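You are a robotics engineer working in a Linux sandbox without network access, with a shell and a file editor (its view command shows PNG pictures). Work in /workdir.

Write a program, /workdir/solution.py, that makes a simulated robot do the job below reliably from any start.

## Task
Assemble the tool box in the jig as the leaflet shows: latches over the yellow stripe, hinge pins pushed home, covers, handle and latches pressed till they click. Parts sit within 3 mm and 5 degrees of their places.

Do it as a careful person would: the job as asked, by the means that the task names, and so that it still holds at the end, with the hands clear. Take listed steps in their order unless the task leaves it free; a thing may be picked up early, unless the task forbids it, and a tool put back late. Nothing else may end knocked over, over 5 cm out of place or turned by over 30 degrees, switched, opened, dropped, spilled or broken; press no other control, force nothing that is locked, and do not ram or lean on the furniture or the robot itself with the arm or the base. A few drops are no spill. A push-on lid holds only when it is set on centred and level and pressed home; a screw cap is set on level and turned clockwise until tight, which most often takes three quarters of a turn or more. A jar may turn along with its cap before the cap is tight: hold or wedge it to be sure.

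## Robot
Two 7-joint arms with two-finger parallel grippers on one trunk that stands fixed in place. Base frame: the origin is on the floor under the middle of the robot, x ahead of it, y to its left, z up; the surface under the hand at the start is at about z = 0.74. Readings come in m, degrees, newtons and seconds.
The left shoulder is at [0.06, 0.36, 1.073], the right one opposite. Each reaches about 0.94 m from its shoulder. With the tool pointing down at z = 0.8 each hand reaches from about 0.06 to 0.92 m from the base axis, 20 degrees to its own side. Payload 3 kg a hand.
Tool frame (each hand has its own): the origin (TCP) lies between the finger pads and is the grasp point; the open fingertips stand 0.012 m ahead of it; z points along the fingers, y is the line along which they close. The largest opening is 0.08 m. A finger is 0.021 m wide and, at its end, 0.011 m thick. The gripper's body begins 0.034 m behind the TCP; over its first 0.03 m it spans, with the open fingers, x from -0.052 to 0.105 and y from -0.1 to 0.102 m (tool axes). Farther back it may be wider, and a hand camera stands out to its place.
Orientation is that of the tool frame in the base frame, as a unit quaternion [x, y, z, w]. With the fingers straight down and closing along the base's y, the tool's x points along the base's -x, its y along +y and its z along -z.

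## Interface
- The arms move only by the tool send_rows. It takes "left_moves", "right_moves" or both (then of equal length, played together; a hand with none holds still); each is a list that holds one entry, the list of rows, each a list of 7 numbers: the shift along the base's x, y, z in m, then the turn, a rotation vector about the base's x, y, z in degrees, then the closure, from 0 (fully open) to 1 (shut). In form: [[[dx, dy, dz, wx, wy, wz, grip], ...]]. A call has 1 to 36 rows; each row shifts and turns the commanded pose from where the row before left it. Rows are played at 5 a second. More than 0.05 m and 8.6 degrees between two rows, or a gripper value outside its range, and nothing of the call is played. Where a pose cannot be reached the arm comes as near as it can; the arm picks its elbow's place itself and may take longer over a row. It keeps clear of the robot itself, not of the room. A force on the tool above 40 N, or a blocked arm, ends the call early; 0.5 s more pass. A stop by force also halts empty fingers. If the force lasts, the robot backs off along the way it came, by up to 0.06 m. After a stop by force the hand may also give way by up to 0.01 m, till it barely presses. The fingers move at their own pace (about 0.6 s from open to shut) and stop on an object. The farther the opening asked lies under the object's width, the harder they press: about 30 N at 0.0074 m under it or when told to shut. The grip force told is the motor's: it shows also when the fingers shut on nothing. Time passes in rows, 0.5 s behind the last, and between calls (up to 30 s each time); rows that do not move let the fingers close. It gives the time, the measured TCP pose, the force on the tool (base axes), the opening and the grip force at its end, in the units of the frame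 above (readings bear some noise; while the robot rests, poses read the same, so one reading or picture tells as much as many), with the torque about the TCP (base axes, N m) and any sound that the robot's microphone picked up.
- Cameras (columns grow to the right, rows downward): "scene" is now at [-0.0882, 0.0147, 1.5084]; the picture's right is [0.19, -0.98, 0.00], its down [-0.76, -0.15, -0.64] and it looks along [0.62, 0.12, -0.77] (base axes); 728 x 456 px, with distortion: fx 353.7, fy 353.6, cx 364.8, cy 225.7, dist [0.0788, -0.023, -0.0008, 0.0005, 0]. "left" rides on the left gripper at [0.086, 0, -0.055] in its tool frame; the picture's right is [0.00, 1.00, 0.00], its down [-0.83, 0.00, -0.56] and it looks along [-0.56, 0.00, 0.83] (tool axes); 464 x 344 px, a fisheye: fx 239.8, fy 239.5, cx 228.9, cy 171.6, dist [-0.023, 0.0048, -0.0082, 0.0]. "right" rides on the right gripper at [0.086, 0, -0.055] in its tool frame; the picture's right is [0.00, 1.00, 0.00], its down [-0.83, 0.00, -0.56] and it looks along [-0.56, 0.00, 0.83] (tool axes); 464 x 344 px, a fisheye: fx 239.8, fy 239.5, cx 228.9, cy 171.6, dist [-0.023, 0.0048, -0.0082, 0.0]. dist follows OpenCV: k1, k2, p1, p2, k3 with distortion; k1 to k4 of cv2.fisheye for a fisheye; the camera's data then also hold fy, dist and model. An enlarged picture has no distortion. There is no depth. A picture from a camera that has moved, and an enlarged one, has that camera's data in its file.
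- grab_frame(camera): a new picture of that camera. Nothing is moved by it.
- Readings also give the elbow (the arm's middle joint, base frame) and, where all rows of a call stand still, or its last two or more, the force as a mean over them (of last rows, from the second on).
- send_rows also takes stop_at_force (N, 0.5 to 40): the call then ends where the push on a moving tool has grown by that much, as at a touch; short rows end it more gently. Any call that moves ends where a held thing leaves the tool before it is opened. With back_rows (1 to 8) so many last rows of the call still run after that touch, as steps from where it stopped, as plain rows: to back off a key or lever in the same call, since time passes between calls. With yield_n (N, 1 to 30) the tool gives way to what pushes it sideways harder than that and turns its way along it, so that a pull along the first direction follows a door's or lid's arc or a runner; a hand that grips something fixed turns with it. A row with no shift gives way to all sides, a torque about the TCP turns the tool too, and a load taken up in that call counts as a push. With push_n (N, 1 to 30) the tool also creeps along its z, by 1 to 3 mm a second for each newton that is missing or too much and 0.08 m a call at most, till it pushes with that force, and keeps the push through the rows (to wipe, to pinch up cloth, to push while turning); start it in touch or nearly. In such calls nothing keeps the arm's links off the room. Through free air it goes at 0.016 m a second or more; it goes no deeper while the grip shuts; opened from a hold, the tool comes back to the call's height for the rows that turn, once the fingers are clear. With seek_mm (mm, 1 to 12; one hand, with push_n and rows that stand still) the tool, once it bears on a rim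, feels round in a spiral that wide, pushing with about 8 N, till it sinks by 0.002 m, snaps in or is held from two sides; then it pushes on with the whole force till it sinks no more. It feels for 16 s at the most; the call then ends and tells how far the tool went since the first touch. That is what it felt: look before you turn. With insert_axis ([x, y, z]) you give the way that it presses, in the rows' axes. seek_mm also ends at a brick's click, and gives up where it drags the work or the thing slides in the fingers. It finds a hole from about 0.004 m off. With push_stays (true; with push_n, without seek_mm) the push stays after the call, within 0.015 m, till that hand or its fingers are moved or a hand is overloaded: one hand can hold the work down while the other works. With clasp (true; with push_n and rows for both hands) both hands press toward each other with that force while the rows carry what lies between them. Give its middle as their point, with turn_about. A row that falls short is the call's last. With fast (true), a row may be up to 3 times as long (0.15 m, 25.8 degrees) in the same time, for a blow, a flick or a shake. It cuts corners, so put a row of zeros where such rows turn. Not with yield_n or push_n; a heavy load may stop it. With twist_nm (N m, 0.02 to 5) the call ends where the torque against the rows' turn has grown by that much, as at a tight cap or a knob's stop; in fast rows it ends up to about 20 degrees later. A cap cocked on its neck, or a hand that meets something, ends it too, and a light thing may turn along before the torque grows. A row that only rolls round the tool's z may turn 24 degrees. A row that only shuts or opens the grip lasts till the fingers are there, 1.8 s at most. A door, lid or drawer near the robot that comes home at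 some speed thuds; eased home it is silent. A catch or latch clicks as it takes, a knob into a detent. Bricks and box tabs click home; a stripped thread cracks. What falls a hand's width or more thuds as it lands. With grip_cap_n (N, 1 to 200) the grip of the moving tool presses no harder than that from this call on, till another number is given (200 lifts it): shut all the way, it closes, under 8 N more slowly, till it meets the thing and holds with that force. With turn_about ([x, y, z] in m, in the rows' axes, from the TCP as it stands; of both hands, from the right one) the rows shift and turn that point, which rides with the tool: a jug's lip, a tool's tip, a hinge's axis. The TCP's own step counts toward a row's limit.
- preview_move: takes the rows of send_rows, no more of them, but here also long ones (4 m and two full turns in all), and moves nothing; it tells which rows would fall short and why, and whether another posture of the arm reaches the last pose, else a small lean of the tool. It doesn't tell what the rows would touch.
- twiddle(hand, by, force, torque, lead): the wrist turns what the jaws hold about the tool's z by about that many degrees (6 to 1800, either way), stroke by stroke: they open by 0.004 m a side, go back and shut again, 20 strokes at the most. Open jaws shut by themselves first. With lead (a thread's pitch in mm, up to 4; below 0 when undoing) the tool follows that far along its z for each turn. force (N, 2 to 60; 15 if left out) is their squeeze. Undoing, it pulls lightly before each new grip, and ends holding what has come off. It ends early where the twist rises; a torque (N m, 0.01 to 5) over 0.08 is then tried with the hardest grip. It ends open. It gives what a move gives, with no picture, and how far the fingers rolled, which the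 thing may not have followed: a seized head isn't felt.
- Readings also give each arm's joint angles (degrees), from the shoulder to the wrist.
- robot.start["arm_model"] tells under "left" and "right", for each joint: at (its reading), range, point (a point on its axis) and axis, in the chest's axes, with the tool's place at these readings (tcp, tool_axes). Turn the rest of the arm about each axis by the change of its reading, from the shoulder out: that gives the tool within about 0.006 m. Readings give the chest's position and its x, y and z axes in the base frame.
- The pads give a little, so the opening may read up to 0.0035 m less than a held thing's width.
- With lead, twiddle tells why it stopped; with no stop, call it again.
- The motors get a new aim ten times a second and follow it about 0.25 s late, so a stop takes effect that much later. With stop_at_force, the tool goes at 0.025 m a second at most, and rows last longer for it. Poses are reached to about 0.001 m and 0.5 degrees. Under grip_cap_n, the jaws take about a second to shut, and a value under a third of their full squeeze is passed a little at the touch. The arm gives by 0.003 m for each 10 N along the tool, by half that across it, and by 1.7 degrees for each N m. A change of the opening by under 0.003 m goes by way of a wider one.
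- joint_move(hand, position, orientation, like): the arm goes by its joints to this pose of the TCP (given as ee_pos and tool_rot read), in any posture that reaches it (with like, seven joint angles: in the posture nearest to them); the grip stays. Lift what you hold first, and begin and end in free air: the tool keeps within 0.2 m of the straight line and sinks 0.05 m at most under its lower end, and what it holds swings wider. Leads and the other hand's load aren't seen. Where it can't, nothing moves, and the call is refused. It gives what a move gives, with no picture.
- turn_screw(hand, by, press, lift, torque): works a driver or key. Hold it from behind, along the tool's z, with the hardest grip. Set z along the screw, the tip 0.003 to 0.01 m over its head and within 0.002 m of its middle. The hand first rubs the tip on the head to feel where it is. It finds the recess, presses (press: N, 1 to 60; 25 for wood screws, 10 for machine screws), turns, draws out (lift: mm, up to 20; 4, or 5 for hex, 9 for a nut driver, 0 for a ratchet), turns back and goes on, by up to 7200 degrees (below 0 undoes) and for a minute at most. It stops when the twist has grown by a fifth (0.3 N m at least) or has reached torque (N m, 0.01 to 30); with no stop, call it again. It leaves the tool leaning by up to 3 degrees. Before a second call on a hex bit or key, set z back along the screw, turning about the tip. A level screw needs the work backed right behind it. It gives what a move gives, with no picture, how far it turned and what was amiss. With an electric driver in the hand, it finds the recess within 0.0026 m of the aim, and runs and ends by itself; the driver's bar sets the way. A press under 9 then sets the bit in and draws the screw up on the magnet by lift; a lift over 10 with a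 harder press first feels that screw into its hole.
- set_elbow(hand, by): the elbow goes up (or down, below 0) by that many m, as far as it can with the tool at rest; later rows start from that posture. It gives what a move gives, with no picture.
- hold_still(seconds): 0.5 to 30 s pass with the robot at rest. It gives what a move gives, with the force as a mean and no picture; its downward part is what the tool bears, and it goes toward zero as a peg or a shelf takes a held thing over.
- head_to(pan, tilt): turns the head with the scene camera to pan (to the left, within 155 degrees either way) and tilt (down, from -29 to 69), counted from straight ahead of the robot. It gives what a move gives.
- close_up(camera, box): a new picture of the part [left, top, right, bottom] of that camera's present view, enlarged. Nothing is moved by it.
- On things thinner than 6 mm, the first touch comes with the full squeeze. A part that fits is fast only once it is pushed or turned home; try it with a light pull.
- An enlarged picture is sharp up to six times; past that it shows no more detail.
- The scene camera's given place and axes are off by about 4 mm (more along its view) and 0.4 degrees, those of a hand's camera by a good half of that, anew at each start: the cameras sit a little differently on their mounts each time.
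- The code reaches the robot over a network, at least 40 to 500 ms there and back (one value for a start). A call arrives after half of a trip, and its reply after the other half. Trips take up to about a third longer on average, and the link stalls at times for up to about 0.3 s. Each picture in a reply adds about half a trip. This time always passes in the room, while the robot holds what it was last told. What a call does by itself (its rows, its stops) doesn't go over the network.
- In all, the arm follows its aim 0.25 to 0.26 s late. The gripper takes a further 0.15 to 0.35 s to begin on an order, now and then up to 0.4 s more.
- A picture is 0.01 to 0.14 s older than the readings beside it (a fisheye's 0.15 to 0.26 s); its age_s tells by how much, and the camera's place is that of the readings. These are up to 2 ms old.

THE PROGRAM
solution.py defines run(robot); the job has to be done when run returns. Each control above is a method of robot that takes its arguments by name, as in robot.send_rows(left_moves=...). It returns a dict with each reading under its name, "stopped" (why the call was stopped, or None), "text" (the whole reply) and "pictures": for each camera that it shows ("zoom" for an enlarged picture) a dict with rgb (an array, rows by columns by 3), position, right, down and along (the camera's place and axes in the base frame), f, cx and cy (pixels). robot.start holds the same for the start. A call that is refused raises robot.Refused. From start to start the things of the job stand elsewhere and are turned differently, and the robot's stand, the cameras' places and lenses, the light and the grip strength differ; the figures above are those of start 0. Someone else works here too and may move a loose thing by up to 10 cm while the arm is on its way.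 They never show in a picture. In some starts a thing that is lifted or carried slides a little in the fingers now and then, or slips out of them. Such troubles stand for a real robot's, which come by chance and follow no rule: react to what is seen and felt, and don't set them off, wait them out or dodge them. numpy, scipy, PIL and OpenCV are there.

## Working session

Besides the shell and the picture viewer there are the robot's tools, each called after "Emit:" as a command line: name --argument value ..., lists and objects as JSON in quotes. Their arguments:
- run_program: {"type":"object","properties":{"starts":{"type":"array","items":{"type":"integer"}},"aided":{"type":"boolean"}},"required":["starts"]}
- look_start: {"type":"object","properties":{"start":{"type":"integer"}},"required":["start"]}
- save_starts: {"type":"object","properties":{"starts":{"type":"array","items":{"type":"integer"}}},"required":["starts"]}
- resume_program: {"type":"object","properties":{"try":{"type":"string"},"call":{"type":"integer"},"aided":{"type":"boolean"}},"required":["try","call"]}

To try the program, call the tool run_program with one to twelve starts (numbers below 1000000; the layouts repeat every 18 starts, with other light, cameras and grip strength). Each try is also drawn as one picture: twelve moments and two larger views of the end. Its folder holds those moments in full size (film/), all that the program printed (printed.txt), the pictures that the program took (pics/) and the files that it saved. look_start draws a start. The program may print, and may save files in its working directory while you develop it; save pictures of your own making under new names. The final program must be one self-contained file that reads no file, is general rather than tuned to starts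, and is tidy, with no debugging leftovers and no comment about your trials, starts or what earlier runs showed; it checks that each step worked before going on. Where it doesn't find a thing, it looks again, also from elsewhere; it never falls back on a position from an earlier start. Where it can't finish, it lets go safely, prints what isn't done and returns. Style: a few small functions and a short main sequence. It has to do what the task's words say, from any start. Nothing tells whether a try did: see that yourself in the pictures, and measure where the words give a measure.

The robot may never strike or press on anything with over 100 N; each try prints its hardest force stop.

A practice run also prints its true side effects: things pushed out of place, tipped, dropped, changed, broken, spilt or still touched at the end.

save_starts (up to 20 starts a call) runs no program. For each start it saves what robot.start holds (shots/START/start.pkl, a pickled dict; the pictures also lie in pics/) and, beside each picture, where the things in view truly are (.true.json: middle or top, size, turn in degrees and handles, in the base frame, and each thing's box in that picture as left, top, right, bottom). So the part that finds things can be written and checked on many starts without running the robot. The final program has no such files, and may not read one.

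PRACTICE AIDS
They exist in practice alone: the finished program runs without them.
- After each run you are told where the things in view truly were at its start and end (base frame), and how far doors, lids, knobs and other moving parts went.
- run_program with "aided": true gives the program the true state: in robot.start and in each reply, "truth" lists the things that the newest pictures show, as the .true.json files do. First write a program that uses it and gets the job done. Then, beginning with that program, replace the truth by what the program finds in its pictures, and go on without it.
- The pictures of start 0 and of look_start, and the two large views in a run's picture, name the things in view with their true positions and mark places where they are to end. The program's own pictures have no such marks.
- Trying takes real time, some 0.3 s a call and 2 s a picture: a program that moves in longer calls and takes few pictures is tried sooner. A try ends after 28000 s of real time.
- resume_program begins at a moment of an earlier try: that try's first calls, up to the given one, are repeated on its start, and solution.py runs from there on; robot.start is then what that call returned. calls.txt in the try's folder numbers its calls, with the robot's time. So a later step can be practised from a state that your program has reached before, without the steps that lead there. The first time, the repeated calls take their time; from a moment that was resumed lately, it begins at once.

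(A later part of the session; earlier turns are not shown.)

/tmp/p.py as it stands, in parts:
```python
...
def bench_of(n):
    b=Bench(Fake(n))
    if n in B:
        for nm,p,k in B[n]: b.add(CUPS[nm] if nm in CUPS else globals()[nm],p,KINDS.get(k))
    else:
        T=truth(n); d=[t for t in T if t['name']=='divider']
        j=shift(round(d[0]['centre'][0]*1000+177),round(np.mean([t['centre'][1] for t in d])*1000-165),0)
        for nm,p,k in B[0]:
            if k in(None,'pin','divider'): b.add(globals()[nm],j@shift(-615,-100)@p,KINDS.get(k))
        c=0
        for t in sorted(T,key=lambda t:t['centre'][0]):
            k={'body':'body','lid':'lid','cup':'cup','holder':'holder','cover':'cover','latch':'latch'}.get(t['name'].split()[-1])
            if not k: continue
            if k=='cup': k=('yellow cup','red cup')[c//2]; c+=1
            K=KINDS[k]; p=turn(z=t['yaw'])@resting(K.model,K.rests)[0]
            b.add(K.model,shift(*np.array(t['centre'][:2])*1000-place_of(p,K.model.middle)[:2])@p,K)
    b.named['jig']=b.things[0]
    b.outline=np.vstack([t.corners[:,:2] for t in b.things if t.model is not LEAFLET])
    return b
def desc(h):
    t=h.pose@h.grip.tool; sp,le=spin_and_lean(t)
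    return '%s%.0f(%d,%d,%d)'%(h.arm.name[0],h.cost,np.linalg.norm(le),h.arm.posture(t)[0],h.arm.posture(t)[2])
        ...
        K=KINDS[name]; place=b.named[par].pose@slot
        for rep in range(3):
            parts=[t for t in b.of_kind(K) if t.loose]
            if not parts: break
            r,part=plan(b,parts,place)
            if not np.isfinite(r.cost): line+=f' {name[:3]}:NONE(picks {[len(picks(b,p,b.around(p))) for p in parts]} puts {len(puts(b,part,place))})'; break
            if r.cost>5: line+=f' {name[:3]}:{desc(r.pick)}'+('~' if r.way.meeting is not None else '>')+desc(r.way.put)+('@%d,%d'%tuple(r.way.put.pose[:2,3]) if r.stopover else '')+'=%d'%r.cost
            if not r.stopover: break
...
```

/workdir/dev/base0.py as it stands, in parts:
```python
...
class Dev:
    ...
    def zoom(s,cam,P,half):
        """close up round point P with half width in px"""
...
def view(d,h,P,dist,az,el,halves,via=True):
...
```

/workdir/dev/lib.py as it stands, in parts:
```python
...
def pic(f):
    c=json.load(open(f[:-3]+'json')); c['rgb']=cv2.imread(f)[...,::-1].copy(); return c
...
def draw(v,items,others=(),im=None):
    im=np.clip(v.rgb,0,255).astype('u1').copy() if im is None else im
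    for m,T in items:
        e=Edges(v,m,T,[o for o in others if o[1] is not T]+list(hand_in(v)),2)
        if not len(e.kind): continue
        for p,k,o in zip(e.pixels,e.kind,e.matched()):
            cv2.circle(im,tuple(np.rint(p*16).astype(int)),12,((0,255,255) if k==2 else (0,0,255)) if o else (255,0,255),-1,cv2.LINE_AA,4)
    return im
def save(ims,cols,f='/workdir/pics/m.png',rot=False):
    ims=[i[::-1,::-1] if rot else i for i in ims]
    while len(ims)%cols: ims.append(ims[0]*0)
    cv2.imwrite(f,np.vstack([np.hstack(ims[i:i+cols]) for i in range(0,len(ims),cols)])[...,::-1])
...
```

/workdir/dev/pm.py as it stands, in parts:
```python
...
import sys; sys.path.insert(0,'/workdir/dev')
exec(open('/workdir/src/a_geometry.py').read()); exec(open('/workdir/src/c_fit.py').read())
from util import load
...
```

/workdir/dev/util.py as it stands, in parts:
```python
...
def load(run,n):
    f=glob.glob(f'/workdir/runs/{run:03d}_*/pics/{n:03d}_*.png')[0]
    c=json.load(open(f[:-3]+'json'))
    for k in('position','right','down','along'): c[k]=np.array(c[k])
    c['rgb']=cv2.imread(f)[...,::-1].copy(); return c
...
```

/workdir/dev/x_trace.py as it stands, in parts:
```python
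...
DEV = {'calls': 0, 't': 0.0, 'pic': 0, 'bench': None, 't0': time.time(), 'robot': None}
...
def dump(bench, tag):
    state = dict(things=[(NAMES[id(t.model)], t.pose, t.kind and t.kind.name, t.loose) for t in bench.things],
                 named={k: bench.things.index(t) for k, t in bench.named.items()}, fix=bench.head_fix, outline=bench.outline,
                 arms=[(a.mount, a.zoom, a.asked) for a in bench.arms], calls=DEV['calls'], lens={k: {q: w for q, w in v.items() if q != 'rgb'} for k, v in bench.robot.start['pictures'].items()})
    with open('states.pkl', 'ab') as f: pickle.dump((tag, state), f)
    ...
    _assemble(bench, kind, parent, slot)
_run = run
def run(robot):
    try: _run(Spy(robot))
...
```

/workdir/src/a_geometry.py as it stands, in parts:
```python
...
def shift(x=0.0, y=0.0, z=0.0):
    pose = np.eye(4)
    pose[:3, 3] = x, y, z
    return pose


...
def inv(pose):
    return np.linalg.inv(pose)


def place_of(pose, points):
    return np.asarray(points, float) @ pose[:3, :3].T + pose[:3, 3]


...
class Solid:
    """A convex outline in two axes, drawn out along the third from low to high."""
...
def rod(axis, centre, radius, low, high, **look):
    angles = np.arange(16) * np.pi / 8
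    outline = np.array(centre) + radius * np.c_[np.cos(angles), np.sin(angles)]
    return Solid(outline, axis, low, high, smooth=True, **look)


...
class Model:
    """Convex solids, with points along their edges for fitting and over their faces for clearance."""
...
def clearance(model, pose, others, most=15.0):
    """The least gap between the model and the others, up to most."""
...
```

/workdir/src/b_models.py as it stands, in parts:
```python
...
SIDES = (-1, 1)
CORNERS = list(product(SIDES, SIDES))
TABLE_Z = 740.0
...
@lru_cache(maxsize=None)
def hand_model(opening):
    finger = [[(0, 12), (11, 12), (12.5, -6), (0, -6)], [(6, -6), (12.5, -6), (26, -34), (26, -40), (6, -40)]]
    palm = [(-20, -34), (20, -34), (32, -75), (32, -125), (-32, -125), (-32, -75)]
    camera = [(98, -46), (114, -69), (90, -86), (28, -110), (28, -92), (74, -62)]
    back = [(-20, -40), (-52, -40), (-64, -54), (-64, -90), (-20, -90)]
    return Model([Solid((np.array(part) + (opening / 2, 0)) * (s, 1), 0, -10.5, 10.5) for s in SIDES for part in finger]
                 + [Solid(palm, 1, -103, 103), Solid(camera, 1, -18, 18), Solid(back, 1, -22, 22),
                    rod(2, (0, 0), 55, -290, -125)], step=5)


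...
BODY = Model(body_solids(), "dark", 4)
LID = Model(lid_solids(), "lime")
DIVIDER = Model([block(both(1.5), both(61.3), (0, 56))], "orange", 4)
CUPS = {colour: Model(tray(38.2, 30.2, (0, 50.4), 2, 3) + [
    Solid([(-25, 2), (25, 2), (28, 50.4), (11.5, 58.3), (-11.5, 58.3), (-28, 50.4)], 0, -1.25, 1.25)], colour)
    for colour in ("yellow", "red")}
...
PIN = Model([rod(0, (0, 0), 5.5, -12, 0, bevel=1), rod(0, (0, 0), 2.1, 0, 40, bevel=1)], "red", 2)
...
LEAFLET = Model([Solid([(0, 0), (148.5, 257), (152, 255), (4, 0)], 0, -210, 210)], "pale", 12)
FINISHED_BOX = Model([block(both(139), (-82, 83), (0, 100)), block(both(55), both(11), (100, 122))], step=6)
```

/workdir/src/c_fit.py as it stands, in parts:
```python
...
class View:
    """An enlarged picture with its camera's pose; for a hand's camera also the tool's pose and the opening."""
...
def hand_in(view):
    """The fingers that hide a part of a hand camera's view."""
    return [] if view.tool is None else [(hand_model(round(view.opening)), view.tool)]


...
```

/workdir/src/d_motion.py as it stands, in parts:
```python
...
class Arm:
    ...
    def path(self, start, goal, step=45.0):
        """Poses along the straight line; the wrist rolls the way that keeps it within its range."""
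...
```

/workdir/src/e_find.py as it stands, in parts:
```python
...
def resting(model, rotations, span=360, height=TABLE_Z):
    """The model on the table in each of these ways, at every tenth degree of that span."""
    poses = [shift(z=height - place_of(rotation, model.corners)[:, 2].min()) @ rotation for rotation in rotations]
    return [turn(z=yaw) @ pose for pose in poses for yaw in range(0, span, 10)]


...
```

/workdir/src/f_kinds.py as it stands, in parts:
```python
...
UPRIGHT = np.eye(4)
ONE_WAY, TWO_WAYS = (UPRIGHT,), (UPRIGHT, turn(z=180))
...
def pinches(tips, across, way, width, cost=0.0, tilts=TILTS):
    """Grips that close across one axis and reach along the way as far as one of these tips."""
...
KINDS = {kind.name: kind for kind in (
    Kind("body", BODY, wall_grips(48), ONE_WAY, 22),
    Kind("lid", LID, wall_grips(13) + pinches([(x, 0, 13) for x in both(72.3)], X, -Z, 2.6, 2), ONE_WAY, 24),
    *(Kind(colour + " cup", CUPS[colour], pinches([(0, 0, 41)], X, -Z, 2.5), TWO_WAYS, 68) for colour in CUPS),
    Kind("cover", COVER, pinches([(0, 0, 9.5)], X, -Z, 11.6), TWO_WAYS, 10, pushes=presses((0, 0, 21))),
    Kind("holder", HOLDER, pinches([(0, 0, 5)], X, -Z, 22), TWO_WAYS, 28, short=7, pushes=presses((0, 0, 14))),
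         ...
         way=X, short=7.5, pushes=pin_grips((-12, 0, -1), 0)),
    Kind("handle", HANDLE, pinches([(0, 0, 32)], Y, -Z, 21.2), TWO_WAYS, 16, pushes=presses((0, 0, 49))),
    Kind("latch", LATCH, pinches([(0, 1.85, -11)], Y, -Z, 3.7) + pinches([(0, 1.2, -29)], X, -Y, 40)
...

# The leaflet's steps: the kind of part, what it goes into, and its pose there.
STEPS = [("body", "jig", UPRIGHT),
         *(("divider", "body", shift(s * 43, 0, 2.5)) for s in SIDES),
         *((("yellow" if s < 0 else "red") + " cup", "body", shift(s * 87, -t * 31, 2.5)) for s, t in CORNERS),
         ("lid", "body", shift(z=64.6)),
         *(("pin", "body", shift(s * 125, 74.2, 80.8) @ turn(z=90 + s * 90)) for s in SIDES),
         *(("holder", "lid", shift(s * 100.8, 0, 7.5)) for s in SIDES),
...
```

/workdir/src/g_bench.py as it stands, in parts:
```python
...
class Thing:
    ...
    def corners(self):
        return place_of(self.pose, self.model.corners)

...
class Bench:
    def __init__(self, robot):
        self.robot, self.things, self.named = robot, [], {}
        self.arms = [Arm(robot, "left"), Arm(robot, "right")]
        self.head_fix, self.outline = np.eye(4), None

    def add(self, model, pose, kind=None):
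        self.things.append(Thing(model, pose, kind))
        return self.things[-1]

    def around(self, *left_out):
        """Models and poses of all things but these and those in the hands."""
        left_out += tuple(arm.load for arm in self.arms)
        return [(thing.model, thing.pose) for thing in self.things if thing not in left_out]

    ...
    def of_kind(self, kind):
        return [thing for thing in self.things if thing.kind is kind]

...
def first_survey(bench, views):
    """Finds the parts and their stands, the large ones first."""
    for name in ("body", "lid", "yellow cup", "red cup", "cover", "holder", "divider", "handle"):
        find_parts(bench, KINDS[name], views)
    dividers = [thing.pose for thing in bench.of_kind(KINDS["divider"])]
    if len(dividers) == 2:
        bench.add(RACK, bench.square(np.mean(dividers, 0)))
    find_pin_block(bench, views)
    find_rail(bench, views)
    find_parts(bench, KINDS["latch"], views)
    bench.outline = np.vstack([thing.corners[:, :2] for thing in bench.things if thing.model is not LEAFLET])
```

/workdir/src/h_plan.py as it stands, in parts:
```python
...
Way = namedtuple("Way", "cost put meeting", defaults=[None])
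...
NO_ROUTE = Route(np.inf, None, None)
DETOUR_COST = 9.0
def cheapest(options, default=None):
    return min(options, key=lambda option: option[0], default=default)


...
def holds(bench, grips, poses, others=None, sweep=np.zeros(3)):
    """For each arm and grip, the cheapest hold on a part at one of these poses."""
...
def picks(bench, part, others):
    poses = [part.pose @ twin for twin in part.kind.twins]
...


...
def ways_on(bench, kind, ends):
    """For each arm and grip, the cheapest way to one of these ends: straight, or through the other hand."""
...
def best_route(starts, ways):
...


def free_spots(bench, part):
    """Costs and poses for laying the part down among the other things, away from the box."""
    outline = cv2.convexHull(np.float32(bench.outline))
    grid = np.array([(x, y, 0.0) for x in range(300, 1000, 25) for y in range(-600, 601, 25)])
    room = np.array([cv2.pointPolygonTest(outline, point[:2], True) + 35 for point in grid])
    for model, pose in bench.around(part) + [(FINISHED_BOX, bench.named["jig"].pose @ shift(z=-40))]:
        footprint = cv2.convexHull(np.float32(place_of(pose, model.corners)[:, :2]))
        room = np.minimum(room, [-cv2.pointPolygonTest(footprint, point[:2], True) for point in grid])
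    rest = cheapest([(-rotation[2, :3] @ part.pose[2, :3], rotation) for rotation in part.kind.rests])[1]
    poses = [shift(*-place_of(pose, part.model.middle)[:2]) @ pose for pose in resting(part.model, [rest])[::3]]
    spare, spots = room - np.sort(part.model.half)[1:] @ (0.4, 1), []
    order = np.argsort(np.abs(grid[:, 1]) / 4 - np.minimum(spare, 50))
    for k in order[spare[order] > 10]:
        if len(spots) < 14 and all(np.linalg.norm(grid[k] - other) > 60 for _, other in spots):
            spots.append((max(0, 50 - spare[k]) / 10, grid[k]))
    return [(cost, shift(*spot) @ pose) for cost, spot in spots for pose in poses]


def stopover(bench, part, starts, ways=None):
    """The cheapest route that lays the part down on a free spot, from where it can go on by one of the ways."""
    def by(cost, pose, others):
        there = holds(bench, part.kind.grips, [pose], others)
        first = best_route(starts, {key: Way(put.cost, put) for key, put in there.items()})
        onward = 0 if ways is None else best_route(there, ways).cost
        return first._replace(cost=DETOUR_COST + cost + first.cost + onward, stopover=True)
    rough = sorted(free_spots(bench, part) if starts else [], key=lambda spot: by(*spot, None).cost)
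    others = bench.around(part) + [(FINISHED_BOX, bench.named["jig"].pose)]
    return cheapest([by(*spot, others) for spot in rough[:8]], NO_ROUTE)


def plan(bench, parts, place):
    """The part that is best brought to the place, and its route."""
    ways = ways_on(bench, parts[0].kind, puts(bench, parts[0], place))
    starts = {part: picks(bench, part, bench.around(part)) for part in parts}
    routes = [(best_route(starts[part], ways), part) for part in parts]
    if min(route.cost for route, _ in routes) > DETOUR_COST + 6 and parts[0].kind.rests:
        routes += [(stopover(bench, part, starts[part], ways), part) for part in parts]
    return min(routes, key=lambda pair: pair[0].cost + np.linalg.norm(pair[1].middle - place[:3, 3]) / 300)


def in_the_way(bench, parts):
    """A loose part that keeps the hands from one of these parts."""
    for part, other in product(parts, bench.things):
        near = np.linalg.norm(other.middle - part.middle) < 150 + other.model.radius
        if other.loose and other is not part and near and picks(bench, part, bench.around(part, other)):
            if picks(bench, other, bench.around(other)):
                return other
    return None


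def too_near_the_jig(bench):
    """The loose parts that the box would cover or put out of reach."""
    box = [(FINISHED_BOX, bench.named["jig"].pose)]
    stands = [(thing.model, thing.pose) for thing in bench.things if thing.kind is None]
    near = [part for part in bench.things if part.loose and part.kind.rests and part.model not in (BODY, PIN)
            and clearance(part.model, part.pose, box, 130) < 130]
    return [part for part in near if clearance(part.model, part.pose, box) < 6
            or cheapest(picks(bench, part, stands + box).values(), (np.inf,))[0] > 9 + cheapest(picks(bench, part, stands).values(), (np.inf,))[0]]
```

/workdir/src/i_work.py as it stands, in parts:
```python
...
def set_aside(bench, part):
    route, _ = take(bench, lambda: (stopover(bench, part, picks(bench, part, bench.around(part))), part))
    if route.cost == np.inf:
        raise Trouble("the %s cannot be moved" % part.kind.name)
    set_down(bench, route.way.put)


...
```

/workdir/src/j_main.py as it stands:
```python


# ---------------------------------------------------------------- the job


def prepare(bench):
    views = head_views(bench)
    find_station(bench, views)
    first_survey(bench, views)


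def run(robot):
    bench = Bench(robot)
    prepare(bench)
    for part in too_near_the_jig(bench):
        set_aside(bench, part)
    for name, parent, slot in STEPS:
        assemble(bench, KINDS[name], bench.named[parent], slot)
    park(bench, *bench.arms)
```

Emit:
run_program --starts '[0,5,7,9]'

```text
start 0: the program ran to its end; ended at 93 s after 26 calls; force stops 0; side effects: none; picture: runs/011_start0/film.png
truly, at the start (base frame, m): tool box body middle [0.753, 0.48, 0.784], turned -99.0 degrees; small box lid middle [0.655, -0.254, 0.756], turned -103.0 degrees; divider middle [0.438, 0.287, 0.772], turned -90.0 degrees; divider middle [0.438, 0.243, 0.772], turned -90.0 degrees; parts cup middle [0.39, 0.564, 0.769], turned -149.0 degrees; parts cup middle [0.397, 0.419, 0.769], turned 24.0 degrees; parts cup middle [0.529, 0.526, 0.769], turned -91.0 degrees; parts cup middle [0.584, 0.392, 0.769], turned -51.0 degrees; hinge pin middle [0.425, 0.182, 0.765], turned -90.0 degrees; bit holder middle [0.454, -0.324, 0.747], turned -85.0 degrees; hinge pin middle [0.425, 0.138, 0.765], turned -90.0 degrees; bit holder middle [0.467, -0.165, 0.747], turned -86.0 degrees; compartment cover middle [0.431, -0.232, 0.75], turned -92.0 degrees; clip latch middle [0.369, -0.023, 0.75], turned -176.0 degrees; compartment cover middle [0.46, -0.396, 0.75], turned 94.0 degrees; clip latch middle [0.405, -0.021, 0.777], turned -90.0 degrees
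truly, at the end (base frame, m): tool box body middle [0.753, 0.48, 0.784], turned -99.0 degrees; small box lid middle [0.655, -0.254, 0.756], turned -103.0 degrees; divider middle [0.438, 0.287, 0.772], turned -90.0 degrees; divider middle [0.438, 0.243, 0.772], turned -90.0 degrees; parts cup middle [0.39, 0.564, 0.769], turned -149.0 degrees; parts cup middle [0.397, 0.419, 0.769], turned 24.0 degrees; parts cup middle [0.529, 0.526, 0.769], turned -91.0 degrees; parts cup middle [0.584, 0.392, 0.769], turned -51.0 degrees; hinge pin middle [0.425, 0.182, 0.765], turned -90.0 degrees; bit holder middle [0.454, -0.324, 0.747], turned -85.0 degrees; hinge pin middle [0.425, 0.138, 0.765], turned -90.0 degrees; bit holder middle [0.467, -0.165, 0.747], turned -86.0 degrees; compartment cover middle [0.431, -0.232, 0.75], turned -92.0 degrees; clip latch middle [0.369, -0.023, 0.75], turned -176.0 degrees; compartment cover middle [0.46, -0.396, 0.75], turned 94.0 degrees; clip latch middle [0.405, -0.021, 0.777], turned -90.0 degrees
EXC 26 Trouble('the body is not where it was')

start 5: the program ran to its end; ended at 53 s after 24 calls; force stops 0; side effects: none; picture: runs/011_start5/film.png
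truly, at the start (base frame, m): tool box body middle [0.76, 0.347, 0.784], turned 169.0 degrees; small box lid middle [0.705, -0.356, 0.756], turned 92.0 degrees; divider middle [0.488, 0.187, 0.772], turned -90.0 degrees; divider middle [0.488, 0.143, 0.772], turned -90.0 degrees; parts cup middle [0.538, 0.534, 0.769], turned -101.0 degrees; parts cup middle [0.445, 0.302, 0.769], turned -104.0 degrees; parts cup middle [0.54, 0.423, 0.769], turned -92.0 degrees; parts cup middle [0.567, 0.291, 0.769], turned -89.0 degrees; hinge pin middle [0.475, 0.082, 0.765], turned -90.0 degrees; bit holder middle [0.522, -0.201, 0.747], turned -86.0 degrees; hinge pin middle [0.475, 0.038, 0.765], turned -90.0 degrees; bit holder middle [0.491, -0.254, 0.747], turned -90.0 degrees; compartment cover middle [0.485, -0.342, 0.75], turned -81.0 degrees; clip latch middle [0.53, 0.029, 0.747], turned 3.0 degrees; compartment cover middle [0.53, -0.5, 0.75], turned -35.0 degrees; clip latch middle [0.41, -0.22, 0.747], turned -5.0 degrees
truly, at the end (base frame, m): tool box body middle [0.76, 0.347, 0.784], turned 169.0 degrees; small box lid middle [0.705, -0.356, 0.756], turned 92.0 degrees; divider middle [0.488, 0.187, 0.772], turned -90.0 degrees; divider middle [0.488, 0.143, 0.772], turned -90.0 degrees; parts cup middle [0.538, 0.534, 0.769], turned -101.0 degrees; parts cup middle [0.445, 0.302, 0.769], turned -104.0 degrees; parts cup middle [0.54, 0.423, 0.769], turned -92.0 degrees; parts cup middle [0.567, 0.291, 0.769], turned -89.0 degrees; hinge pin middle [0.475, 0.082, 0.765], turned -90.0 degrees; bit holder middle [0.522, -0.201, 0.747], turned -86.0 degrees; hinge pin middle [0.475, 0.038, 0.765], turned -90.0 degrees; bit holder middle [0.491, -0.254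, 0.747], turned -90.0 degrees; compartment cover middle [0.485, -0.342, 0.75], turned -81.0 degrees; clip latch middle [0.53, 0.029, 0.747], turned 3.0 degrees; compartment cover middle [0.53, -0.5, 0.75], turned -35.0 degrees; clip latch middle [0.41, -0.22, 0.747], turned -5.0 degrees
EXC 24 Trouble('the handle cannot be moved')

start 7: the program ran to its end; ended at 60 s after 24 calls; force stops 0; side effects: none; picture: runs/011_start7/film.png
truly, at the start (base frame, m): tool box body middle [0.668, 0.456, 0.784], turned -79.0 degrees; small box lid middle [0.69, -0.343, 0.756], turned 169.0 degrees; divider middle [0.438, 0.237, 0.772], turned -90.0 degrees; divider middle [0.438, 0.193, 0.772], turned -90.0 degrees; parts cup middle [0.444, 0.452, 0.769], turned 171.0 degrees; parts cup middle [0.405, 0.323, 0.769], turned -109.0 degrees; parts cup middle [0.442, 0.589, 0.769], turned 38.0 degrees; parts cup middle [0.506, 0.31, 0.769], turned -98.0 degrees; hinge pin middle [0.425, 0.132, 0.765], turned -90.0 degrees; bit holder middle [0.531, -0.16, 0.747], turned -80.0 degrees; hinge pin middle [0.425, 0.088, 0.765], turned -90.0 degrees; bit holder middle [0.417, -0.192, 0.747], turned 84.0 degrees; compartment cover middle [0.439, -0.286, 0.75], turned -86.0 degrees; clip latch middle [0.683, -0.181, 0.747], turned -30.0 degrees; compartment cover middle [0.421, -0.426, 0.75], turned 142.0 degrees; clip latch middle [0.373, -0.011, 0.75], turned 165.0 degrees
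truly, at the end (base frame, m): tool box body middle [0.668, 0.456, 0.784], turned -79.0 degrees; small box lid middle [0.69, -0.343, 0.756], turned 169.0 degrees; divider middle [0.438, 0.237, 0.772], turned -90.0 degrees; divider middle [0.438, 0.193, 0.772], turned -90.0 degrees; parts cup middle [0.444, 0.452, 0.769], turned 171.0 degrees; parts cup middle [0.405, 0.323, 0.769], turned -109.0 degrees; parts cup middle [0.442, 0.589, 0.769], turned 38.0 degrees; parts cup middle [0.506, 0.31, 0.769], turned -98.0 degrees; hinge pin middle [0.425, 0.132, 0.765], turned -90.0 degrees; bit holder middle [0.531, -0.16, 0.747], turned -80.0 degrees; hinge pin middle [0.425, 0.088, 0.765], turned -90.0 degrees; bit holder middle [0.417, -0.192, 0.747], turned 84.0 degrees; compartment cover middle [0.439, -0.286, 0.75], turned -86.0 degrees; clip latch middle [0.683, -0.181, 0.747], turned -30.0 degrees; compartment cover middle [0.421, -0.426, 0.75], turned 142.0 degrees; clip latch middle [0.373, -0.011, 0.75], turned 165.0 degrees
EXC 24 Trouble('the handle cannot be moved')

start 9: the program ran to its end; ended at 83 s after 26 calls; force stops 0; side effects: none; picture: runs/011_start9/film.png
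truly, at the start (base frame, m): tool box body middle [0.787, 0.496, 0.784], turned 68.0 degrees; small box lid middle [0.718, -0.221, 0.756], turned -90.0 degrees; divider middle [0.538, 0.287, 0.772], turned -90.0 degrees; divider middle [0.538, 0.243, 0.772], turned -90.0 degrees; parts cup middle [0.557, 0.648, 0.769], turned -147.0 degrees; parts cup middle [0.504, 0.414, 0.769], turned -179.0 degrees; parts cup middle [0.549, 0.511, 0.769], turned -126.0 degrees; parts cup middle [0.609, 0.403, 0.769], turned -79.0 degrees; hinge pin middle [0.525, 0.182, 0.765], turned -90.0 degrees; bit holder middle [0.514, 0.102, 0.747], turned 89.0 degrees; hinge pin middle [0.525, 0.138, 0.765], turned -90.0 degrees; bit holder middle [0.544, -0.162, 0.747], turned -102.0 degrees; compartment cover middle [0.545, -0.262, 0.75], turned -79.0 degrees; clip latch middle [0.517, -0.087, 0.747], turned -6.0 degrees; compartment cover middle [0.63, -0.416, 0.75], turned 94.0 degrees; clip latch middle [0.474, 0.004, 0.75], turned -12.0 degrees
truly, at the end (base frame, m): tool box body middle [0.787, 0.496, 0.784], turned 68.0 degrees; small box lid middle [0.718, -0.221, 0.756], turned -90.0 degrees; divider middle [0.538, 0.287, 0.772], turned -90.0 degrees; divider middle [0.538, 0.243, 0.772], turned -90.0 degrees; parts cup middle [0.557, 0.648, 0.769], turned -147.0 degrees; parts cup middle [0.504, 0.414, 0.769], turned -179.0 degrees; parts cup middle [0.549, 0.511, 0.769], turned -126.0 degrees; parts cup middle [0.609, 0.403, 0.769], turned -79.0 degrees; hinge pin middle [0.525, 0.182, 0.765], turned -90.0 degrees; bit holder middle [0.514, 0.102, 0.747], turned 89.0 degrees; hinge pin middle [0.525, 0.138, 0.765], turned -90.0 degrees; bit holder middle [0.544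, -0.162, 0.747], turned -102.0 degrees; compartment cover middle [0.545, -0.262, 0.75], turned -79.0 degrees; clip latch middle [0.517, -0.087, 0.747], turned -6.0 degrees; compartment cover middle [0.63, -0.416, 0.75], turned 94.0 degrees; clip latch middle [0.474, 0.004, 0.75], turned -12.0 degrees
EXC 26 Trouble('the handle is not where it was')
```

```bash
cd /workdir; grep -v "^ *File\|^    \|Traceback\|^$" runs/011_start0/log.txt | cut -c1-220; for s in 5 7 9; do grep "calibrated\|fit HANDLE\|set_aside" runs/011_start$s/log.txt| cut -c1-220; done; cat runs/011_start0/calls.txt | tail -4; ls runs/011_start0/pics | tail -4
cat > dev/fits.py <<'E'
"""fits.py run pic[:model] ... : draws logged fits (prior pose in a second tile with -p)"""
exec(open('/workdir/dev/lib.py').read())
def model_of(nm): return CUPS[nm] if nm in CUPS else globals()[nm]
def load_fits(run):
    import glob
    d=glob.glob(f'/workdir/runs/{run}*')[0]; out=[]
    with open(d+'/fits.pkl','rb') as f:
        while True:
            try: out.append(pickle.load(f))
            except EOFError: break
    calls=[l for l in open(d+'/calls.txt') if l.strip() and l.split()[0].rstrip(':.').isdigit()]
    zs=sorted(glob.glob(d+'/pics/*zoom.png'),key=lambda f:int(os.path.basename(f).split('_')[0]))
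    ns=[int(l.split()[0].rstrip(':.')) for l in calls if 'close_up' in l]
    return out,dict(zip(ns[-len(zs):],zs)),(ns[-len(zs)] if zs else 0)
def case(rec,pics,off=0):
    n,nm,prior,spread,others,frame,res,cam,tool,op,f=rec
    p=pic(pics[n+off]); v=View(p,cam,tool,op,f/p['f'])
    return v,model_of(nm),prior,spread,[(model_of(m) if m!='hand' else hand_model(40),q) for m,q in others],frame,res
if __name__=='__main__':
    recs,pics,_=load_fits(sys.argv[1]); ims=[]
    off=min(n for n in pics if cv2.imread(pics[n]).shape[1]==464)-recs[0][0]
    for a in sys.argv[2:]:
        n=int(a.split(':')[0]); rs=[r for r in recs if r[0]==n and (':' not in a or r[1]==a.split(':')[1])]
        im=None
        for r in {r[1]:r for r in rs}.values():
            v,m,prior,sp,oth,fr,res=case(r,pics,off); im=draw(v,[(m,res)],oth,im)
        ims.append(im)
    save(ims,min(4,len(ims)),rot=True)
E
python dev/fits.py 011_start0 7 9 11 13 16 18 20 22 26
```

```text
  8   16.3    fit JIG pic 8 d [ -3.7 -13.2  -0.9   0.1  -0.2  -0.2] q 0.97 0.90 mid [611.2  99.1 760.1] yaw -90.0
 10   21.2    fit JIG pic 10 d [ -0.4 -10.5  -1.    0.1   0.1  -0.4] q 0.97 0.87 mid [613.9  95.8 760. ] yaw -90.2
 12   24.8    fit JIG pic 12 d [ -0.7 -11.3  -1.1   0.2   0.1  -0.2] q 0.93 0.79 mid [613.2  96.1 759.9] yaw -90.0
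 14   29.7    fit JIG pic 14 d [-2.2 -5.8 -0.7  0.1  0.1 -0.3] q 0.98 0.84 mid [618.6  97.6 760.3] yaw -90.1
 17   39.6    fit JIG pic 17 d [ 0.  0.  0.  0.  0. -0.] q 0.00 0.00 mid [624.4  95.5 761. ] yaw -89.8
 19   44.4    fit JIG pic 19 d [ 0.  0.  0.  0.  0. -0.] q 0.00 0.00 mid [624.4  95.5 761. ] yaw -89.8
 21   47.8    fit JIG pic 21 d [ 0.  0.  0.  0.  0. -0.] q 0.00 0.00 mid [624.4  95.5 761. ] yaw -89.8
 23   52.7    fit JIG pic 23 d [ 0.  0.  0.  0.  0. -0.] q 0.00 0.00 mid [624.4  95.5 761. ] yaw -89.8
 24   59.7 calibrated [([4.07, -0.26, -1.77, 0.31, -0.17, -0.3], np.float64(0.9986)), ([0.0, 0.0, 0.0, 0.0, 0.0, -0.0], np.float64(1.0))] [615.15, 99.75, 752.0, 0.0, 0.01, -89.94]
 24   59.7 === assemble body [0. 0. 0.] real 113
 26   92.1    fit BODY pic 26 d [-0.  0.  0.  0. -0. -0.] q 0.00 0.00 mid [752.6 479.1 784.5] yaw -99.1
<run_path>.Trouble: the body is not where it was
 26   92.1 END real 138
 24   53.1 calibrated [([-1.74, -1.23, 0.03, 0.03, -0.12, -0.25], np.float64(0.9991)), ([0.0, 0.0, 0.0, 0.0, 0.0, -0.0], np.float64(1.0))] [664.96, -0.1, 751.96, 0.03, -0.02, -90.03]
 24   53.1 set_aside  HANDLE@[ 519. -109.  765.]
    set_aside(bench, part)
  File "solution.py", line 1288, in set_aside
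 24   59.6 calibrated [([-1.22, -2.02, -1.29, -0.03, 0.46, -0.02], np.float64(0.9959)), ([0.0, -0.0, 0.0, 0.0, 0.0, 0.0], np.float64(1.0))] [615.21, 49.81, 752.0, 0.03, -0.03, -89.98]
 24   59.6 set_aside  HANDLE@[464. -43. 765.]
    set_aside(bench, part)
  File "solution.py", line 1288, in set_aside
 24   50.7 calibrated [([-0.0, -0.0, -0.0, -0.0, -0.0, 0.0], np.float64(1.0)), ([0.0, 0.0, 0.0, -0.0, 0.0, -0.0], np.float64(1.0))] [716.84, 95.39, 752.0, -0.0, -0.0, -90.16]
 24   50.7 set_aside  HANDLE@[597.  35. 764.]
 26   82.3    fit HANDLE pic 26 d [ 0.  0.  0. -0.  0.  0.] q 0.00 0.00 mid [596.6  34.8 764.5] yaw 85.2
    set_aside(bench, part)
  File "solution.py", line 1286, in set_aside
23 53.1 s close_up
24 59.7 s send_rows
25 92.1 s send_rows
26 92.5 s close_up
030_zoom.json
030_zoom.png
035_zoom.json
035_zoom.pngTraceback (most recent call last):
  File "/workdir/dev/fits.py", line 28, in <module>
    save(ims,min(4,len(ims)),rot=True)
    ~~~~^^^^^^^^^^^^^^^^^^^^^^^^^^^^^^
  File "<string>", line 24, in save
TypeError: 'NoneType' object is not subscriptable
```

```bash
cd /workdir; python - <<'E'
s=open('src/b_models.py').read()
s=s.replace("def hand_model(opening):","def hand_model(opening, whole=True):")
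s=s.replace('''    return Model([Solid((np.array(part) + (opening / 2, 0)) * (s, 1), 0, -10.5, 10.5) for s in SIDES for part in finger]
                 + [Solid(palm, 1, -103, 103), Solid(camera, 1, -18, 18), Solid(back, 1, -22, 22),
                    rod(2, (0, 0), 55, -290, -125)], step=5)
''','''    solids = [Solid((np.array(part) + (opening / 2, 0)) * (s, 1), 0, -10.5, 10.5) for s in SIDES for part in finger]
    solids += [Solid(palm, 1, -103, 103)]
    solids += [Solid(camera, 1, -18, 18), Solid(back, 1, -22, 22), rod(2, (0, 0), 55, -290, -125)] * whole
    return Model(solids, step=5)
''')
open('src/b_models.py','w').write(s)
s=open('src/c_fit.py').read()
s=s.replace("hand_model(round(view.opening)), view.tool","hand_model(round(view.opening), False), view.tool")
open('src/c_fit.py','w').write(s)
E
cat > /tmp/q.py <<'E'
import sys; A=sys.argv[1:]; sys.argv=sys.argv[:1]
exec(open('/tmp/p.py').read())
for n in map(int,A):
    b=bench_of(n); t0=time.time()
    near=too_near_the_jig(b); line=f'{n} jig {b.named["jig"].pose[:2,3]}:'
    for p in near:
        st=picks(b,p,b.around(p)); sp=free_spots(b,p); r=stopover(b,p,st)
        line+=f' [{p.kind.name} {(p.middle-b.named["jig"].pose[:3,3])[:2].round()} picks {len(st)} spots {len(sp)//12} '+(f'{desc(r.pick)}>{desc(r.way.put)}@{r.way.put.pose[:2,3].round()}' if r.pick else 'NONE')+']'
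        if r.pick: p.pose=r.way.put.pose
    print(line,round(time.time()-t0))
E
(python /tmp/q.py 0 1 2 3 4 5 6 7 8 > /tmp/o1 2>&1 & python /tmp/q.py 9 10 11 12 13 14 15 16 17 > /tmp/o2 2>&1; wait); cat /tmp/o1 /tmp/o2
```

```text
0 jig [615. 100.]: 2
1 jig [765. 100.]: [handle [-106. -108.] picks 28 spots 2 l1(0,620,-9)>l0(0,592,26)@[700. 575.]] 2
2 jig [615.  -0.]: [holder [ -15. -226.] picks 22 spots 4 r0(12,521,-61)>r0(11,518,-53)@[ 600. -250.]] [handle [-149.  -51.] picks 18 spots 0 NONE] [latch [-116.  104.] picks 6 spots 9 NONE] 4
3 jig [715.   0.]: [holder [-116.   57.] picks 22 spots 8 r3(11,633,-4)>r0(11,602,-84)@[ 700. -475.]] [latch [-137.  -50.] picks 19 spots 9 r1(12,549,-92)>r0(11,639,35)@[ 775. -455.]] 3
4 jig [615. -50.]: [handle [-126.  -90.] picks 22 spots 1 l1(23,643,11)>l1(23,353,45)@[400. 350.]] 2
5 jig [665.  -0.]: [handle [-145. -109.] picks 20 spots 0 NONE] [latch [-135.   29.] picks 14 spots 5 l1(12,538,73)>l3(11,534,13)@[610. 474.]] 3
6 jig [665. -50.]: [holder [-111. -202.] picks 16 spots 4 r1(12,468,-67)>r0(11,552,-71)@[ 650. -300.]] [handle [ 115. -205.] picks 6 spots 0 NONE] [latch [-95.  30.] picks 0 spots 7 NONE] 2
7 jig [615.  50.]: [handle [-152.  -93.] picks 18 spots 0 NONE] 1
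8 jig [765.  -0.]: [handle [-116.   38.] picks 28 spots 0 NONE] 1
9 jig [715. 100.]: 2
10 jig [ 765. -100.]: 1
11 jig [615. 100.]: [latch [-147. -116.] picks 25 spots 13 l0(11,523,38)>l0(11,547,42)@[ 390. -151.]] 2
12 jig [615.  50.]: 1
13 jig [715.  50.]: 1
14 jig [715. -50.]: [latch [  93. -115.] picks 0 spots 8 NONE] [latch [109. -32.] picks 1 spots 8 r12(11,700,-13)>r1(11,596,99)@[ 701. -510.]] 1
15 jig [665. -50.]: [latch [-126.   39.] picks 17 spots 9 r5(0,513,-75)>r9(0,676,-92)@[575. 170.]] 2
16 jig [ 715. -100.]: [holder [-139.  -97.] picks 14 spots 1 r2(11,481,-98)>r2(11,654,92)@[ 825. -325.]] 1
17 jig [665. -50.]: [latch [ 115. -161.] picks 9 spots 11 r2(11,647,-132)>r1(11,539,84)@[ 635. -249.]] 3
```

```bash
cd /workdir; python - <<'E'
s=open('src/h_plan.py').read()
s=s.replace('''    outline = cv2.convexHull(np.float32(bench.outline))
    grid = np.array([(x, y, 0.0) for x in range(300, 1000, 25) for y in range(-600, 601, 25)])
    room = np.array([cv2.pointPolygonTest(outline, point[:2], True) + 35 for point in grid])
''','''    low, high = bench.extent
    grid = np.array(list(product(np.arange(low[0], high[0], 20), np.arange(low[1], high[1], 20))))
    room = np.minimum(grid - low, high - grid).min(1) + 35
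    grid = place_of(bench.named["jig"].pose, np.c_[grid, 0 * room]) * (1, 1, 0)
''')
s=s.replace('''def stopover(bench, part, starts, ways=None):
    """The cheapest route that lays the part down on a free spot, from where it can go on by one of the ways."""''','''def stopover(bench, part, starts, ways, most=np.inf):
    """The cheapest route that lays the part down on a free spot, from where it can go on by one of the ways."""''')
s=s.replace("onward = 0 if ways is None else best_route(there, ways).cost","onward = min(most, best_route(there, ways).cost)")
s=s.replace('''def in_the_way(''','''def plan_aside(bench, part):
    """A route that takes the part out of the way, if it may be to where it is handy later."""
    name, parent, slot = [step for step in STEPS if step[0] == part.kind.name][-len(bench.of_kind(part.kind)):][
        bench.of_kind(part.kind).index(part)]
    place = bench.named["jig"].pose @ (LID_SEAT if parent == "lid" else UPRIGHT) @ slot
    ways = ways_on(bench, part.kind, holds(bench, part.kind.grips, [place @ twin for twin in part.kind.twins]))
    return stopover(bench, part, picks(bench, part, bench.around(part)), ways, DETOUR_COST), part


def in_the_way(''')
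open('src/h_plan.py','w').write(s)
s=open('src/f_kinds.py').read()
s=s.replace('("lid", "body", shift(z=64.6))','("lid", "body", LID_SEAT)').replace("# The leaflet's steps","LID_SEAT = shift(z=64.6)\n# The leaflet's steps")
open('src/f_kinds.py','w').write(s)
s=open('src/i_work.py').read()
s=s.replace("lambda: (stopover(bench, part, picks(bench, part, bench.around(part))), part))","lambda: plan_aside(bench, part))")
open('src/i_work.py','w').write(s)
s=open('src/g_bench.py').read()
s=s.replace("self.head_fix, self.outline","self.head_fix, self.extent")
s=s.replace('''    bench.outline = np.vstack([thing.corners[:, :2] for thing in bench.things if thing.model is not LEAFLET])
''','''    spread = place_of(inv(bench.named["jig"].pose), np.vstack([thing.corners for thing in bench.things]))[:, :2]
    bench.extent = spread.min(0), np.minimum(spread.max(0), (np.inf, 200))
''')
open('src/g_bench.py','w').write(s)
s=open('/tmp/p.py').read()
s=s.replace("    b.outline=np.vstack([t.corners[:,:2] for t in b.things if t.model is not LEAFLET])","""    sp=place_of(inv(b.named['jig'].pose),np.vstack([t.corners for t in b.things]))[:,:2]; b.extent=sp.min(0),np.minimum(sp.max(0),(np.inf,200))""")
open('/tmp/p.py','w').write(s)
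s=open('/tmp/q.py').read()
s=s.replace("r=stopover(b,p,st)","r=plan_aside(b,p)[0]")
open('/tmp/q.py','w').write(s)
s=open('dev/x_trace.py').read()
s=s.replace("outline=bench.outline","extent=bench.extent").replace("lens={k: {q: w for q, w in v.items() if q != 'rgb'} for k, v in bench.robot.start['pictures'].items()})","start={**bench.robot.start, 'text': '', 'pictures': {k: {**v, 'rgb': np.shape(v['rgb'])} for k, v in bench.robot.start['pictures'].items()}}, tools=[a.tool for a in bench.arms])")
s=s.replace('''_run = run
''','''_prepare = prepare
def prepare(bench):
    _prepare(bench); dump(bench, 'prepared')
def restore(robot, state):
    start = dict(state['start']); start['pictures'] = {k: {**v, 'rgb': np.zeros(v['rgb'], 'u1')} for k, v in start['pictures'].items()}
    now = {k: v for k, v in robot.start.items() if k != 'pictures'}
    robot.start = start; b = Bench(robot)
    for nm, p, k, loose in state['things']: b.add(CUPS[nm] if nm in CUPS else globals()[nm], p, KINDS.get(k)).loose = loose
    b.named = {k: b.things[i] for k, i in state['named'].items()}; b.head_fix, b.extent = state['fix'], state['extent']
    for a, (m, z, asked) in zip(b.arms, state['arms']):
        a.mount, a.zoom, a.asked = m, z, asked
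        if 'left_ee_pos' in now: a.reply = now
    DEV['calls'] = state['calls']
    return b
_run = run
''')
open('dev/x_trace.py','w').write(s)
E
(python /tmp/q.py 1 2 3 4 5 6 7 8 > /tmp/o1 2>&1 & python /tmp/q.py 11 14 15 16 17 > /tmp/o2 2>&1; wait); cat /tmp/o1 /tmp/o2; python dev/build.py dev/x_trace.py
```

```text
1 jig [765. 100.]: [handle [-106. -108.] picks 28 spots 3 l1(0,620,-9)>l0(0,602,-63)@[711. 573.]] 2
2 jig [615.  -0.]: [holder [ -15. -226.] picks 22 spots 6 r0(12,521,-61)>r1(11,498,-52)@[ 582. -264.]] [handle [-149.  -51.] picks 18 spots 1 l0(11,534,20)>l0(11,482,34)@[562. 496.]] [latch [-116.  104.] picks 6 spots 14 NONE] 6
3 jig [715.   0.]: [holder [-116.   57.] picks 22 spots 14 r3(11,633,-4)>r0(11,590,-83)@[ 688. -472.]] [latch [-137.  -50.] picks 19 spots 14 r1(12,549,87)>r1(11,642,36)@[ 803. -426.]] 5
4 jig [615. -50.]: [handle [-126.  -90.] picks 22 spots 5 r1(24,464,-16)>r1(23,356,-48)@[ 380. -484.]] 2
5 jig [665.  -0.]: [handle [-145. -109.] picks 20 spots 6 l0(11,614,22)>l0(11,615,108)@[728. 515.]] [latch [-135.   29.] picks 14 spots 14 l4(0,503,83)>l4(0,526,0)@[633. 489.]] 5
6 jig [665. -50.]: [holder [-111. -202.] picks 16 spots 7 r1(12,468,-67)>r0(11,550,-72)@[ 647. -291.]] [handle [ 115. -205.] picks 6 spots 2 r0(0,644,-17)>r1(0,649,68)@[ 787. -271.]] [latch [-95.  30.] picks 0 spots 14 NONE] 3
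7 jig [615.  50.]: [handle [-152.  -93.] picks 18 spots 0 NONE] 1
8 jig [765.  -0.]: [handle [-116.   38.] picks 28 spots 1 NONE] 1
11 jig [615. 100.]: [latch [-147. -116.] picks 25 spots 14 l1(23,570,39)>l1(23,518,-5)@[ 344. -140.]] 4
14 jig [715. -50.]: [latch [  93. -115.] picks 0 spots 14 NONE] [latch [109. -32.] picks 1 spots 14 r12(11,700,-13)>r2(11,599,123)@[ 682. -508.]] 4
15 jig [665. -50.]: [latch [-126.   39.] picks 17 spots 14 l2(11,566,77)>l2(11,557,-9)@[645. 470.]] 4
16 jig [ 715. -100.]: [holder [-139.  -97.] picks 14 spots 4 r1(23,502,-85)>r2(23,636,44)@[457. 271.]] 1
17 jig [665. -50.]: [latch [ 115. -161.] picks 9 spots 14 r2(11,647,-132)>r1(11,553,83)@[ 649. -244.]] 3
```

```bash
cd /workdir; python - <<'E'
s=open('src/h_plan.py').read()
a=s.index('def free_spots'); b=s.index('def plan(')
s=s[:a]+'''def footprint(model, pose, corner, cell):
    return cv2.convexHull(np.int32(np.rint((place_of(pose, model.corners)[:, :2] - corner) / cell)))


def free_spots(bench, part, cell=5):
    """Costs and poses for laying the part down within the spread of the other things, away from the box."""
    jig, (low, high) = bench.named["jig"].pose, bench.extent + [[-15], [15]]
    free = np.zeros(np.int32((high - low) / cell)[::-1], np.uint8)
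    free[1:-1, 1:-1] = 1
    for model, pose in bench.around(part) + [(FINISHED_BOX, jig @ shift(30 * s, 30 * t)) for s, t in CORNERS]:
        cv2.fillConvexPoly(free, footprint(model, inv(jig) @ pose, low, cell), 0)
    room = cell * cv2.distanceTransform(free, cv2.DIST_L2, 5)
    rest = cheapest([(-rotation[2, :3] @ part.pose[2, :3], rotation) for rotation in part.kind.rests])[1]
    spots, reach = [], int(part.model.radius / cell) + 1
    for pose in resting(part.model, [rest], height=TABLE_Z - jig[2, 3])[::3]:
        pose = shift(*-place_of(pose, part.model.middle)[:2]) @ pose
        shape = cv2.fillConvexPoly(np.zeros((2 * reach + 1,) * 2, np.uint8), footprint(part.model, pose, -reach * cell, cell), 1)
        spare = cv2.erode(room, shape)
        costs = np.where(spare > 14, (45 - spare).clip(0) / 8, np.inf) + np.abs(low[0] + cell * np.arange(spare.shape[1])) / 400
        for _ in range(10):
            cost, _, at, _ = cv2.minMaxLoc(costs)
            if cost < 99:
                spots.append((cost, jig @ shift(*low + cell * np.array(at)) @ pose))
                cv2.circle(costs, at, 70 // cell, 99, -1)
    return spots


def stopover(bench, part, starts, ways, most=np.inf):
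    """The cheapest route that lays the part down on a free spot, from where it can go on by one of the ways."""
    def by(cost, pose, others):
        there = holds(bench, part.kind.grips, [pose], others)
        first = best_route(starts, {key: Way(put.cost, put) for key, put in there.items()})
        onward = min(most, best_route(there, ways).cost)
        return first._replace(cost=DETOUR_COST + cost + first.cost + onward, stopover=True)
    rough = [(by(*spot, None).cost, spot) for spot in (free_spots(bench, part) if starts else [])]
    others, best = bench.around(part) + [(FINISHED_BOX, bench.named["jig"].pose)], NO_ROUTE
    for cost, spot in sorted(rough, key=lambda pair: pair[0])[:30]:
        if cost + 1 < best.cost:
            best = cheapest([best, by(*spot, others)])
    return best


'''+s[b:]
a=s.index('def too_near_the_jig')
s=s[:a]+'''def shut_in(bench, model):
    """The loose parts that this model, standing in the jig, would cover or put out of reach."""
    def cost(part, others):
        return cheapest(picks(bench, part, others).values(), NO_ROUTE).cost
    box = [(model, bench.named["jig"].pose)]
    stands = [(thing.model, thing.pose) for thing in bench.things if thing.kind is None]
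    gaps = {part: clearance(part.model, part.pose, box, 130) for part in bench.things
            if part.loose and part.model not in (BODY, LID, DIVIDER, PIN)}
    return [part for part, gap in gaps.items() if gap < 6 or (gap < 130 and cost(part, stands + box) > cost(part, stands) + 9)]
'''
open('src/h_plan.py','w').write(s)
s=open('src/g_bench.py').read()
s=s.replace("bench.extent = spread.min(0), np.minimum(spread.max(0), (np.inf, 200))","bench.extent = np.array([spread.min(0), np.minimum(spread.max(0), (np.inf, 200))])")
open('src/g_bench.py','w').write(s)
s=open('src/f_kinds.py').read()
s=s.replace('''pinches([(0, 0, 32)], Y, -Z, 21.2), TWO_WAYS, 16, pushes''','''pinches([(0, 0, 32)], Y, -Z, 21.2) + pinches([(0, 0, 38)], Y, -Z, 21.2, 2), TWO_WAYS, 16,
         pushes''')
open('src/f_kinds.py','w').write(s)
s=open('src/j_main.py').read()
s=s.replace('''    for part in too_near_the_jig(bench):
        set_aside(bench, part)
    for name, parent, slot in STEPS:
''','''    for name, parent, slot in STEPS:
        for part in shut_in(bench, BODY if name == "body" else FINISHED_BOX) if name in ("body", "lid") else ():
            set_aside(bench, part)
''')
open('src/j_main.py','w').write(s)
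s=open('/tmp/p.py').read()
s=s.replace("b.extent=sp.min(0),np.minimum(sp.max(0),(np.inf,200))","b.extent=np.array([sp.min(0),np.minimum(sp.max(0),(np.inf,200))])")
s=s.replace('''        for rep in range(3):
''','''        for p in shut_in(b,BODY if name=='body' else FINISHED_BOX) if name in('body','lid') else ():
            r=plan_aside(b,p)[0]; line+=f' [{name}: {p.kind.name} {(p.middle-b.named["jig"].pose[:3,3])[:2].round()} '+(f'{r.cost:.0f}@{r.way.put.pose[:2,3].round()}]' if r.pick else 'NONE]')
            if r.pick: p.pose=r.way.put.pose
        for rep in range(4):
''').replace("if not np.isfinite(r.cost): line","""if not np.isfinite(r.cost) and (p:=in_the_way(b,parts)):
                r=plan_aside(b,p)[0]; line+=f' [blocker {p.kind.name} {r.cost:.0f}]'
                if r.pick: p.pose=r.way.put.pose
                continue
            if not np.isfinite(r.cost): line""").replace("if r.cost>5:","if r.cost>(12 if name in('pin','latch') else 8):")
open('/tmp/p.py','w').write(s)
E
python dev/build.py dev/x_trace.py;(python /tmp/p.py 1 2 3 4 5 6 7 8 > /tmp/o1 2>&1 & python /tmp/p.py 9 10 11 12 13 14 15 16 17 > /tmp/o2 2>&1; wait); cat /tmp/o1 /tmp/o2
```

```text
1: bod:l13(24,703,92)>l2(23,583,-58)=15 [lid: handle [-106. -108.] 16@[751. 368.]] pin:r5(25,635,-124)>r11(30,680,53)=16 push:r6(23,679,31) lat:l2(36,620,7)~r8(23,686,23)=13 lat:l3(0,508,46)>l1(0,612,-120)@530,-106=19 t=16
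2: [body: holder [ -15. -226.] 12@[ 632. -259.]] [lid: handle [-149.  -51.] 15@[742. 311.]] [lid: latch [-116.  104.] 20@[387. 302.]] lat:NONE(picks [0] puts 18) t=18
3: [body: holder [-116.   57.] 16@[ 483. -237.]] [body: latch [-137.  -50.] 13@[ 713. -221.]] lid:r8(23,674,-111)>r5(23,676,41)=13 [blocker handle 11] t=18
4: [lid: handle [-126.  -90.] 13@[745. 206.]] lat:l2(23,521,-3)>l2(23,355,35)@338,181=19 lat:l2(12,560,77)>l2(11,591,10)@653,181=20 t=19
5: [lid: handle [-145. -109.] 13@[753. 250.]] [lid: latch [-135.   29.] 20@[743. 329.]] t=15
6: [body: handle [ 115. -205.] 11@[ 767. -291.]] [lid: holder [-111. -202.] 15@[482. 204.]] [lid: latch [-95.  30.] NONE] lat:l3(11,595,116)>l2(11,645,-18)@818,248=22 lat:NONE(picks [0] puts 17) t=17
7: [lid: handle [-152.  -93.] 15@[749. 318.]] lat:r1(0,570,0)>r0(0,628,-117)@734,-176=17 lat:r4(36,424,-18)>r3(35,464,-73)@488,-207=22 t=19
8: red:l3(36,616,-130)>l13(35,694,110)=15 [lid: handle [-116.   38.] 18@[748. 268.]] lid:r3(12,590,57)>r2(11,659,-82)@801,-429=18 pin:l4(9,530,90)>l10(9,688,-26)=13 pin:r4(23,606,-110)>r8(15,680,40)=12 hol:l4(11,665,-76)>l5(11,623,-108)=9 lat:l2(0,645,66)>l2(0,552,-3)@657,227=20 lat:NONE(picks [0] puts 16) t=17
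9: hol:NONE(picks [0] puts 20) lat:l0(11,591,5)>l1(11,648,-30)@783,316=17 lat:l4(11,512,65)>l1(11,603,11)@478,-113=21 t=16
10: red:l0(11,563,58)>l1(11,478,16)@554,183=11 red:l0(11,550,36)>l0(11,472,59)@539,178=10 pin:l6(30,544,129)>l11(30,681,-53)=16 push:l6(23,679,-31) lat:r5(23,613,69)>r3(23,620,60)@518,153=25 t=12
11: [lid: latch [-147. -116.] 19@[750. 320.]] pin:l7(30,371,-19)>l5(23,552,112)=12 t=15
12: hol:l5(35,544,0)>l2(35,626,98)@746,306=20 t=13
13: t=11
14: [body: latch [109. -32.] 28@[ 712. -543.]] [lid: latch [  93. -115.] NONE] hol:r4(11,448,-5)>r5(11,644,-59)=9 lat:NONE(picks [0] puts 16) t=13
15: [lid: latch [-126.   39.] NONE] lat:NONE(picks [0] puts 17) t=13
16: [body: holder [-139.  -97.] 14@[ 642. -594.]] bod:l9(0,654,39)>l7(0,648,-108)=16 lat:r3(0,564,41)>r1(0,633,-2)@521,160=20 t=12
17: [body: latch [ 115. -161.] 18@[ 825. -295.]] t=12
```

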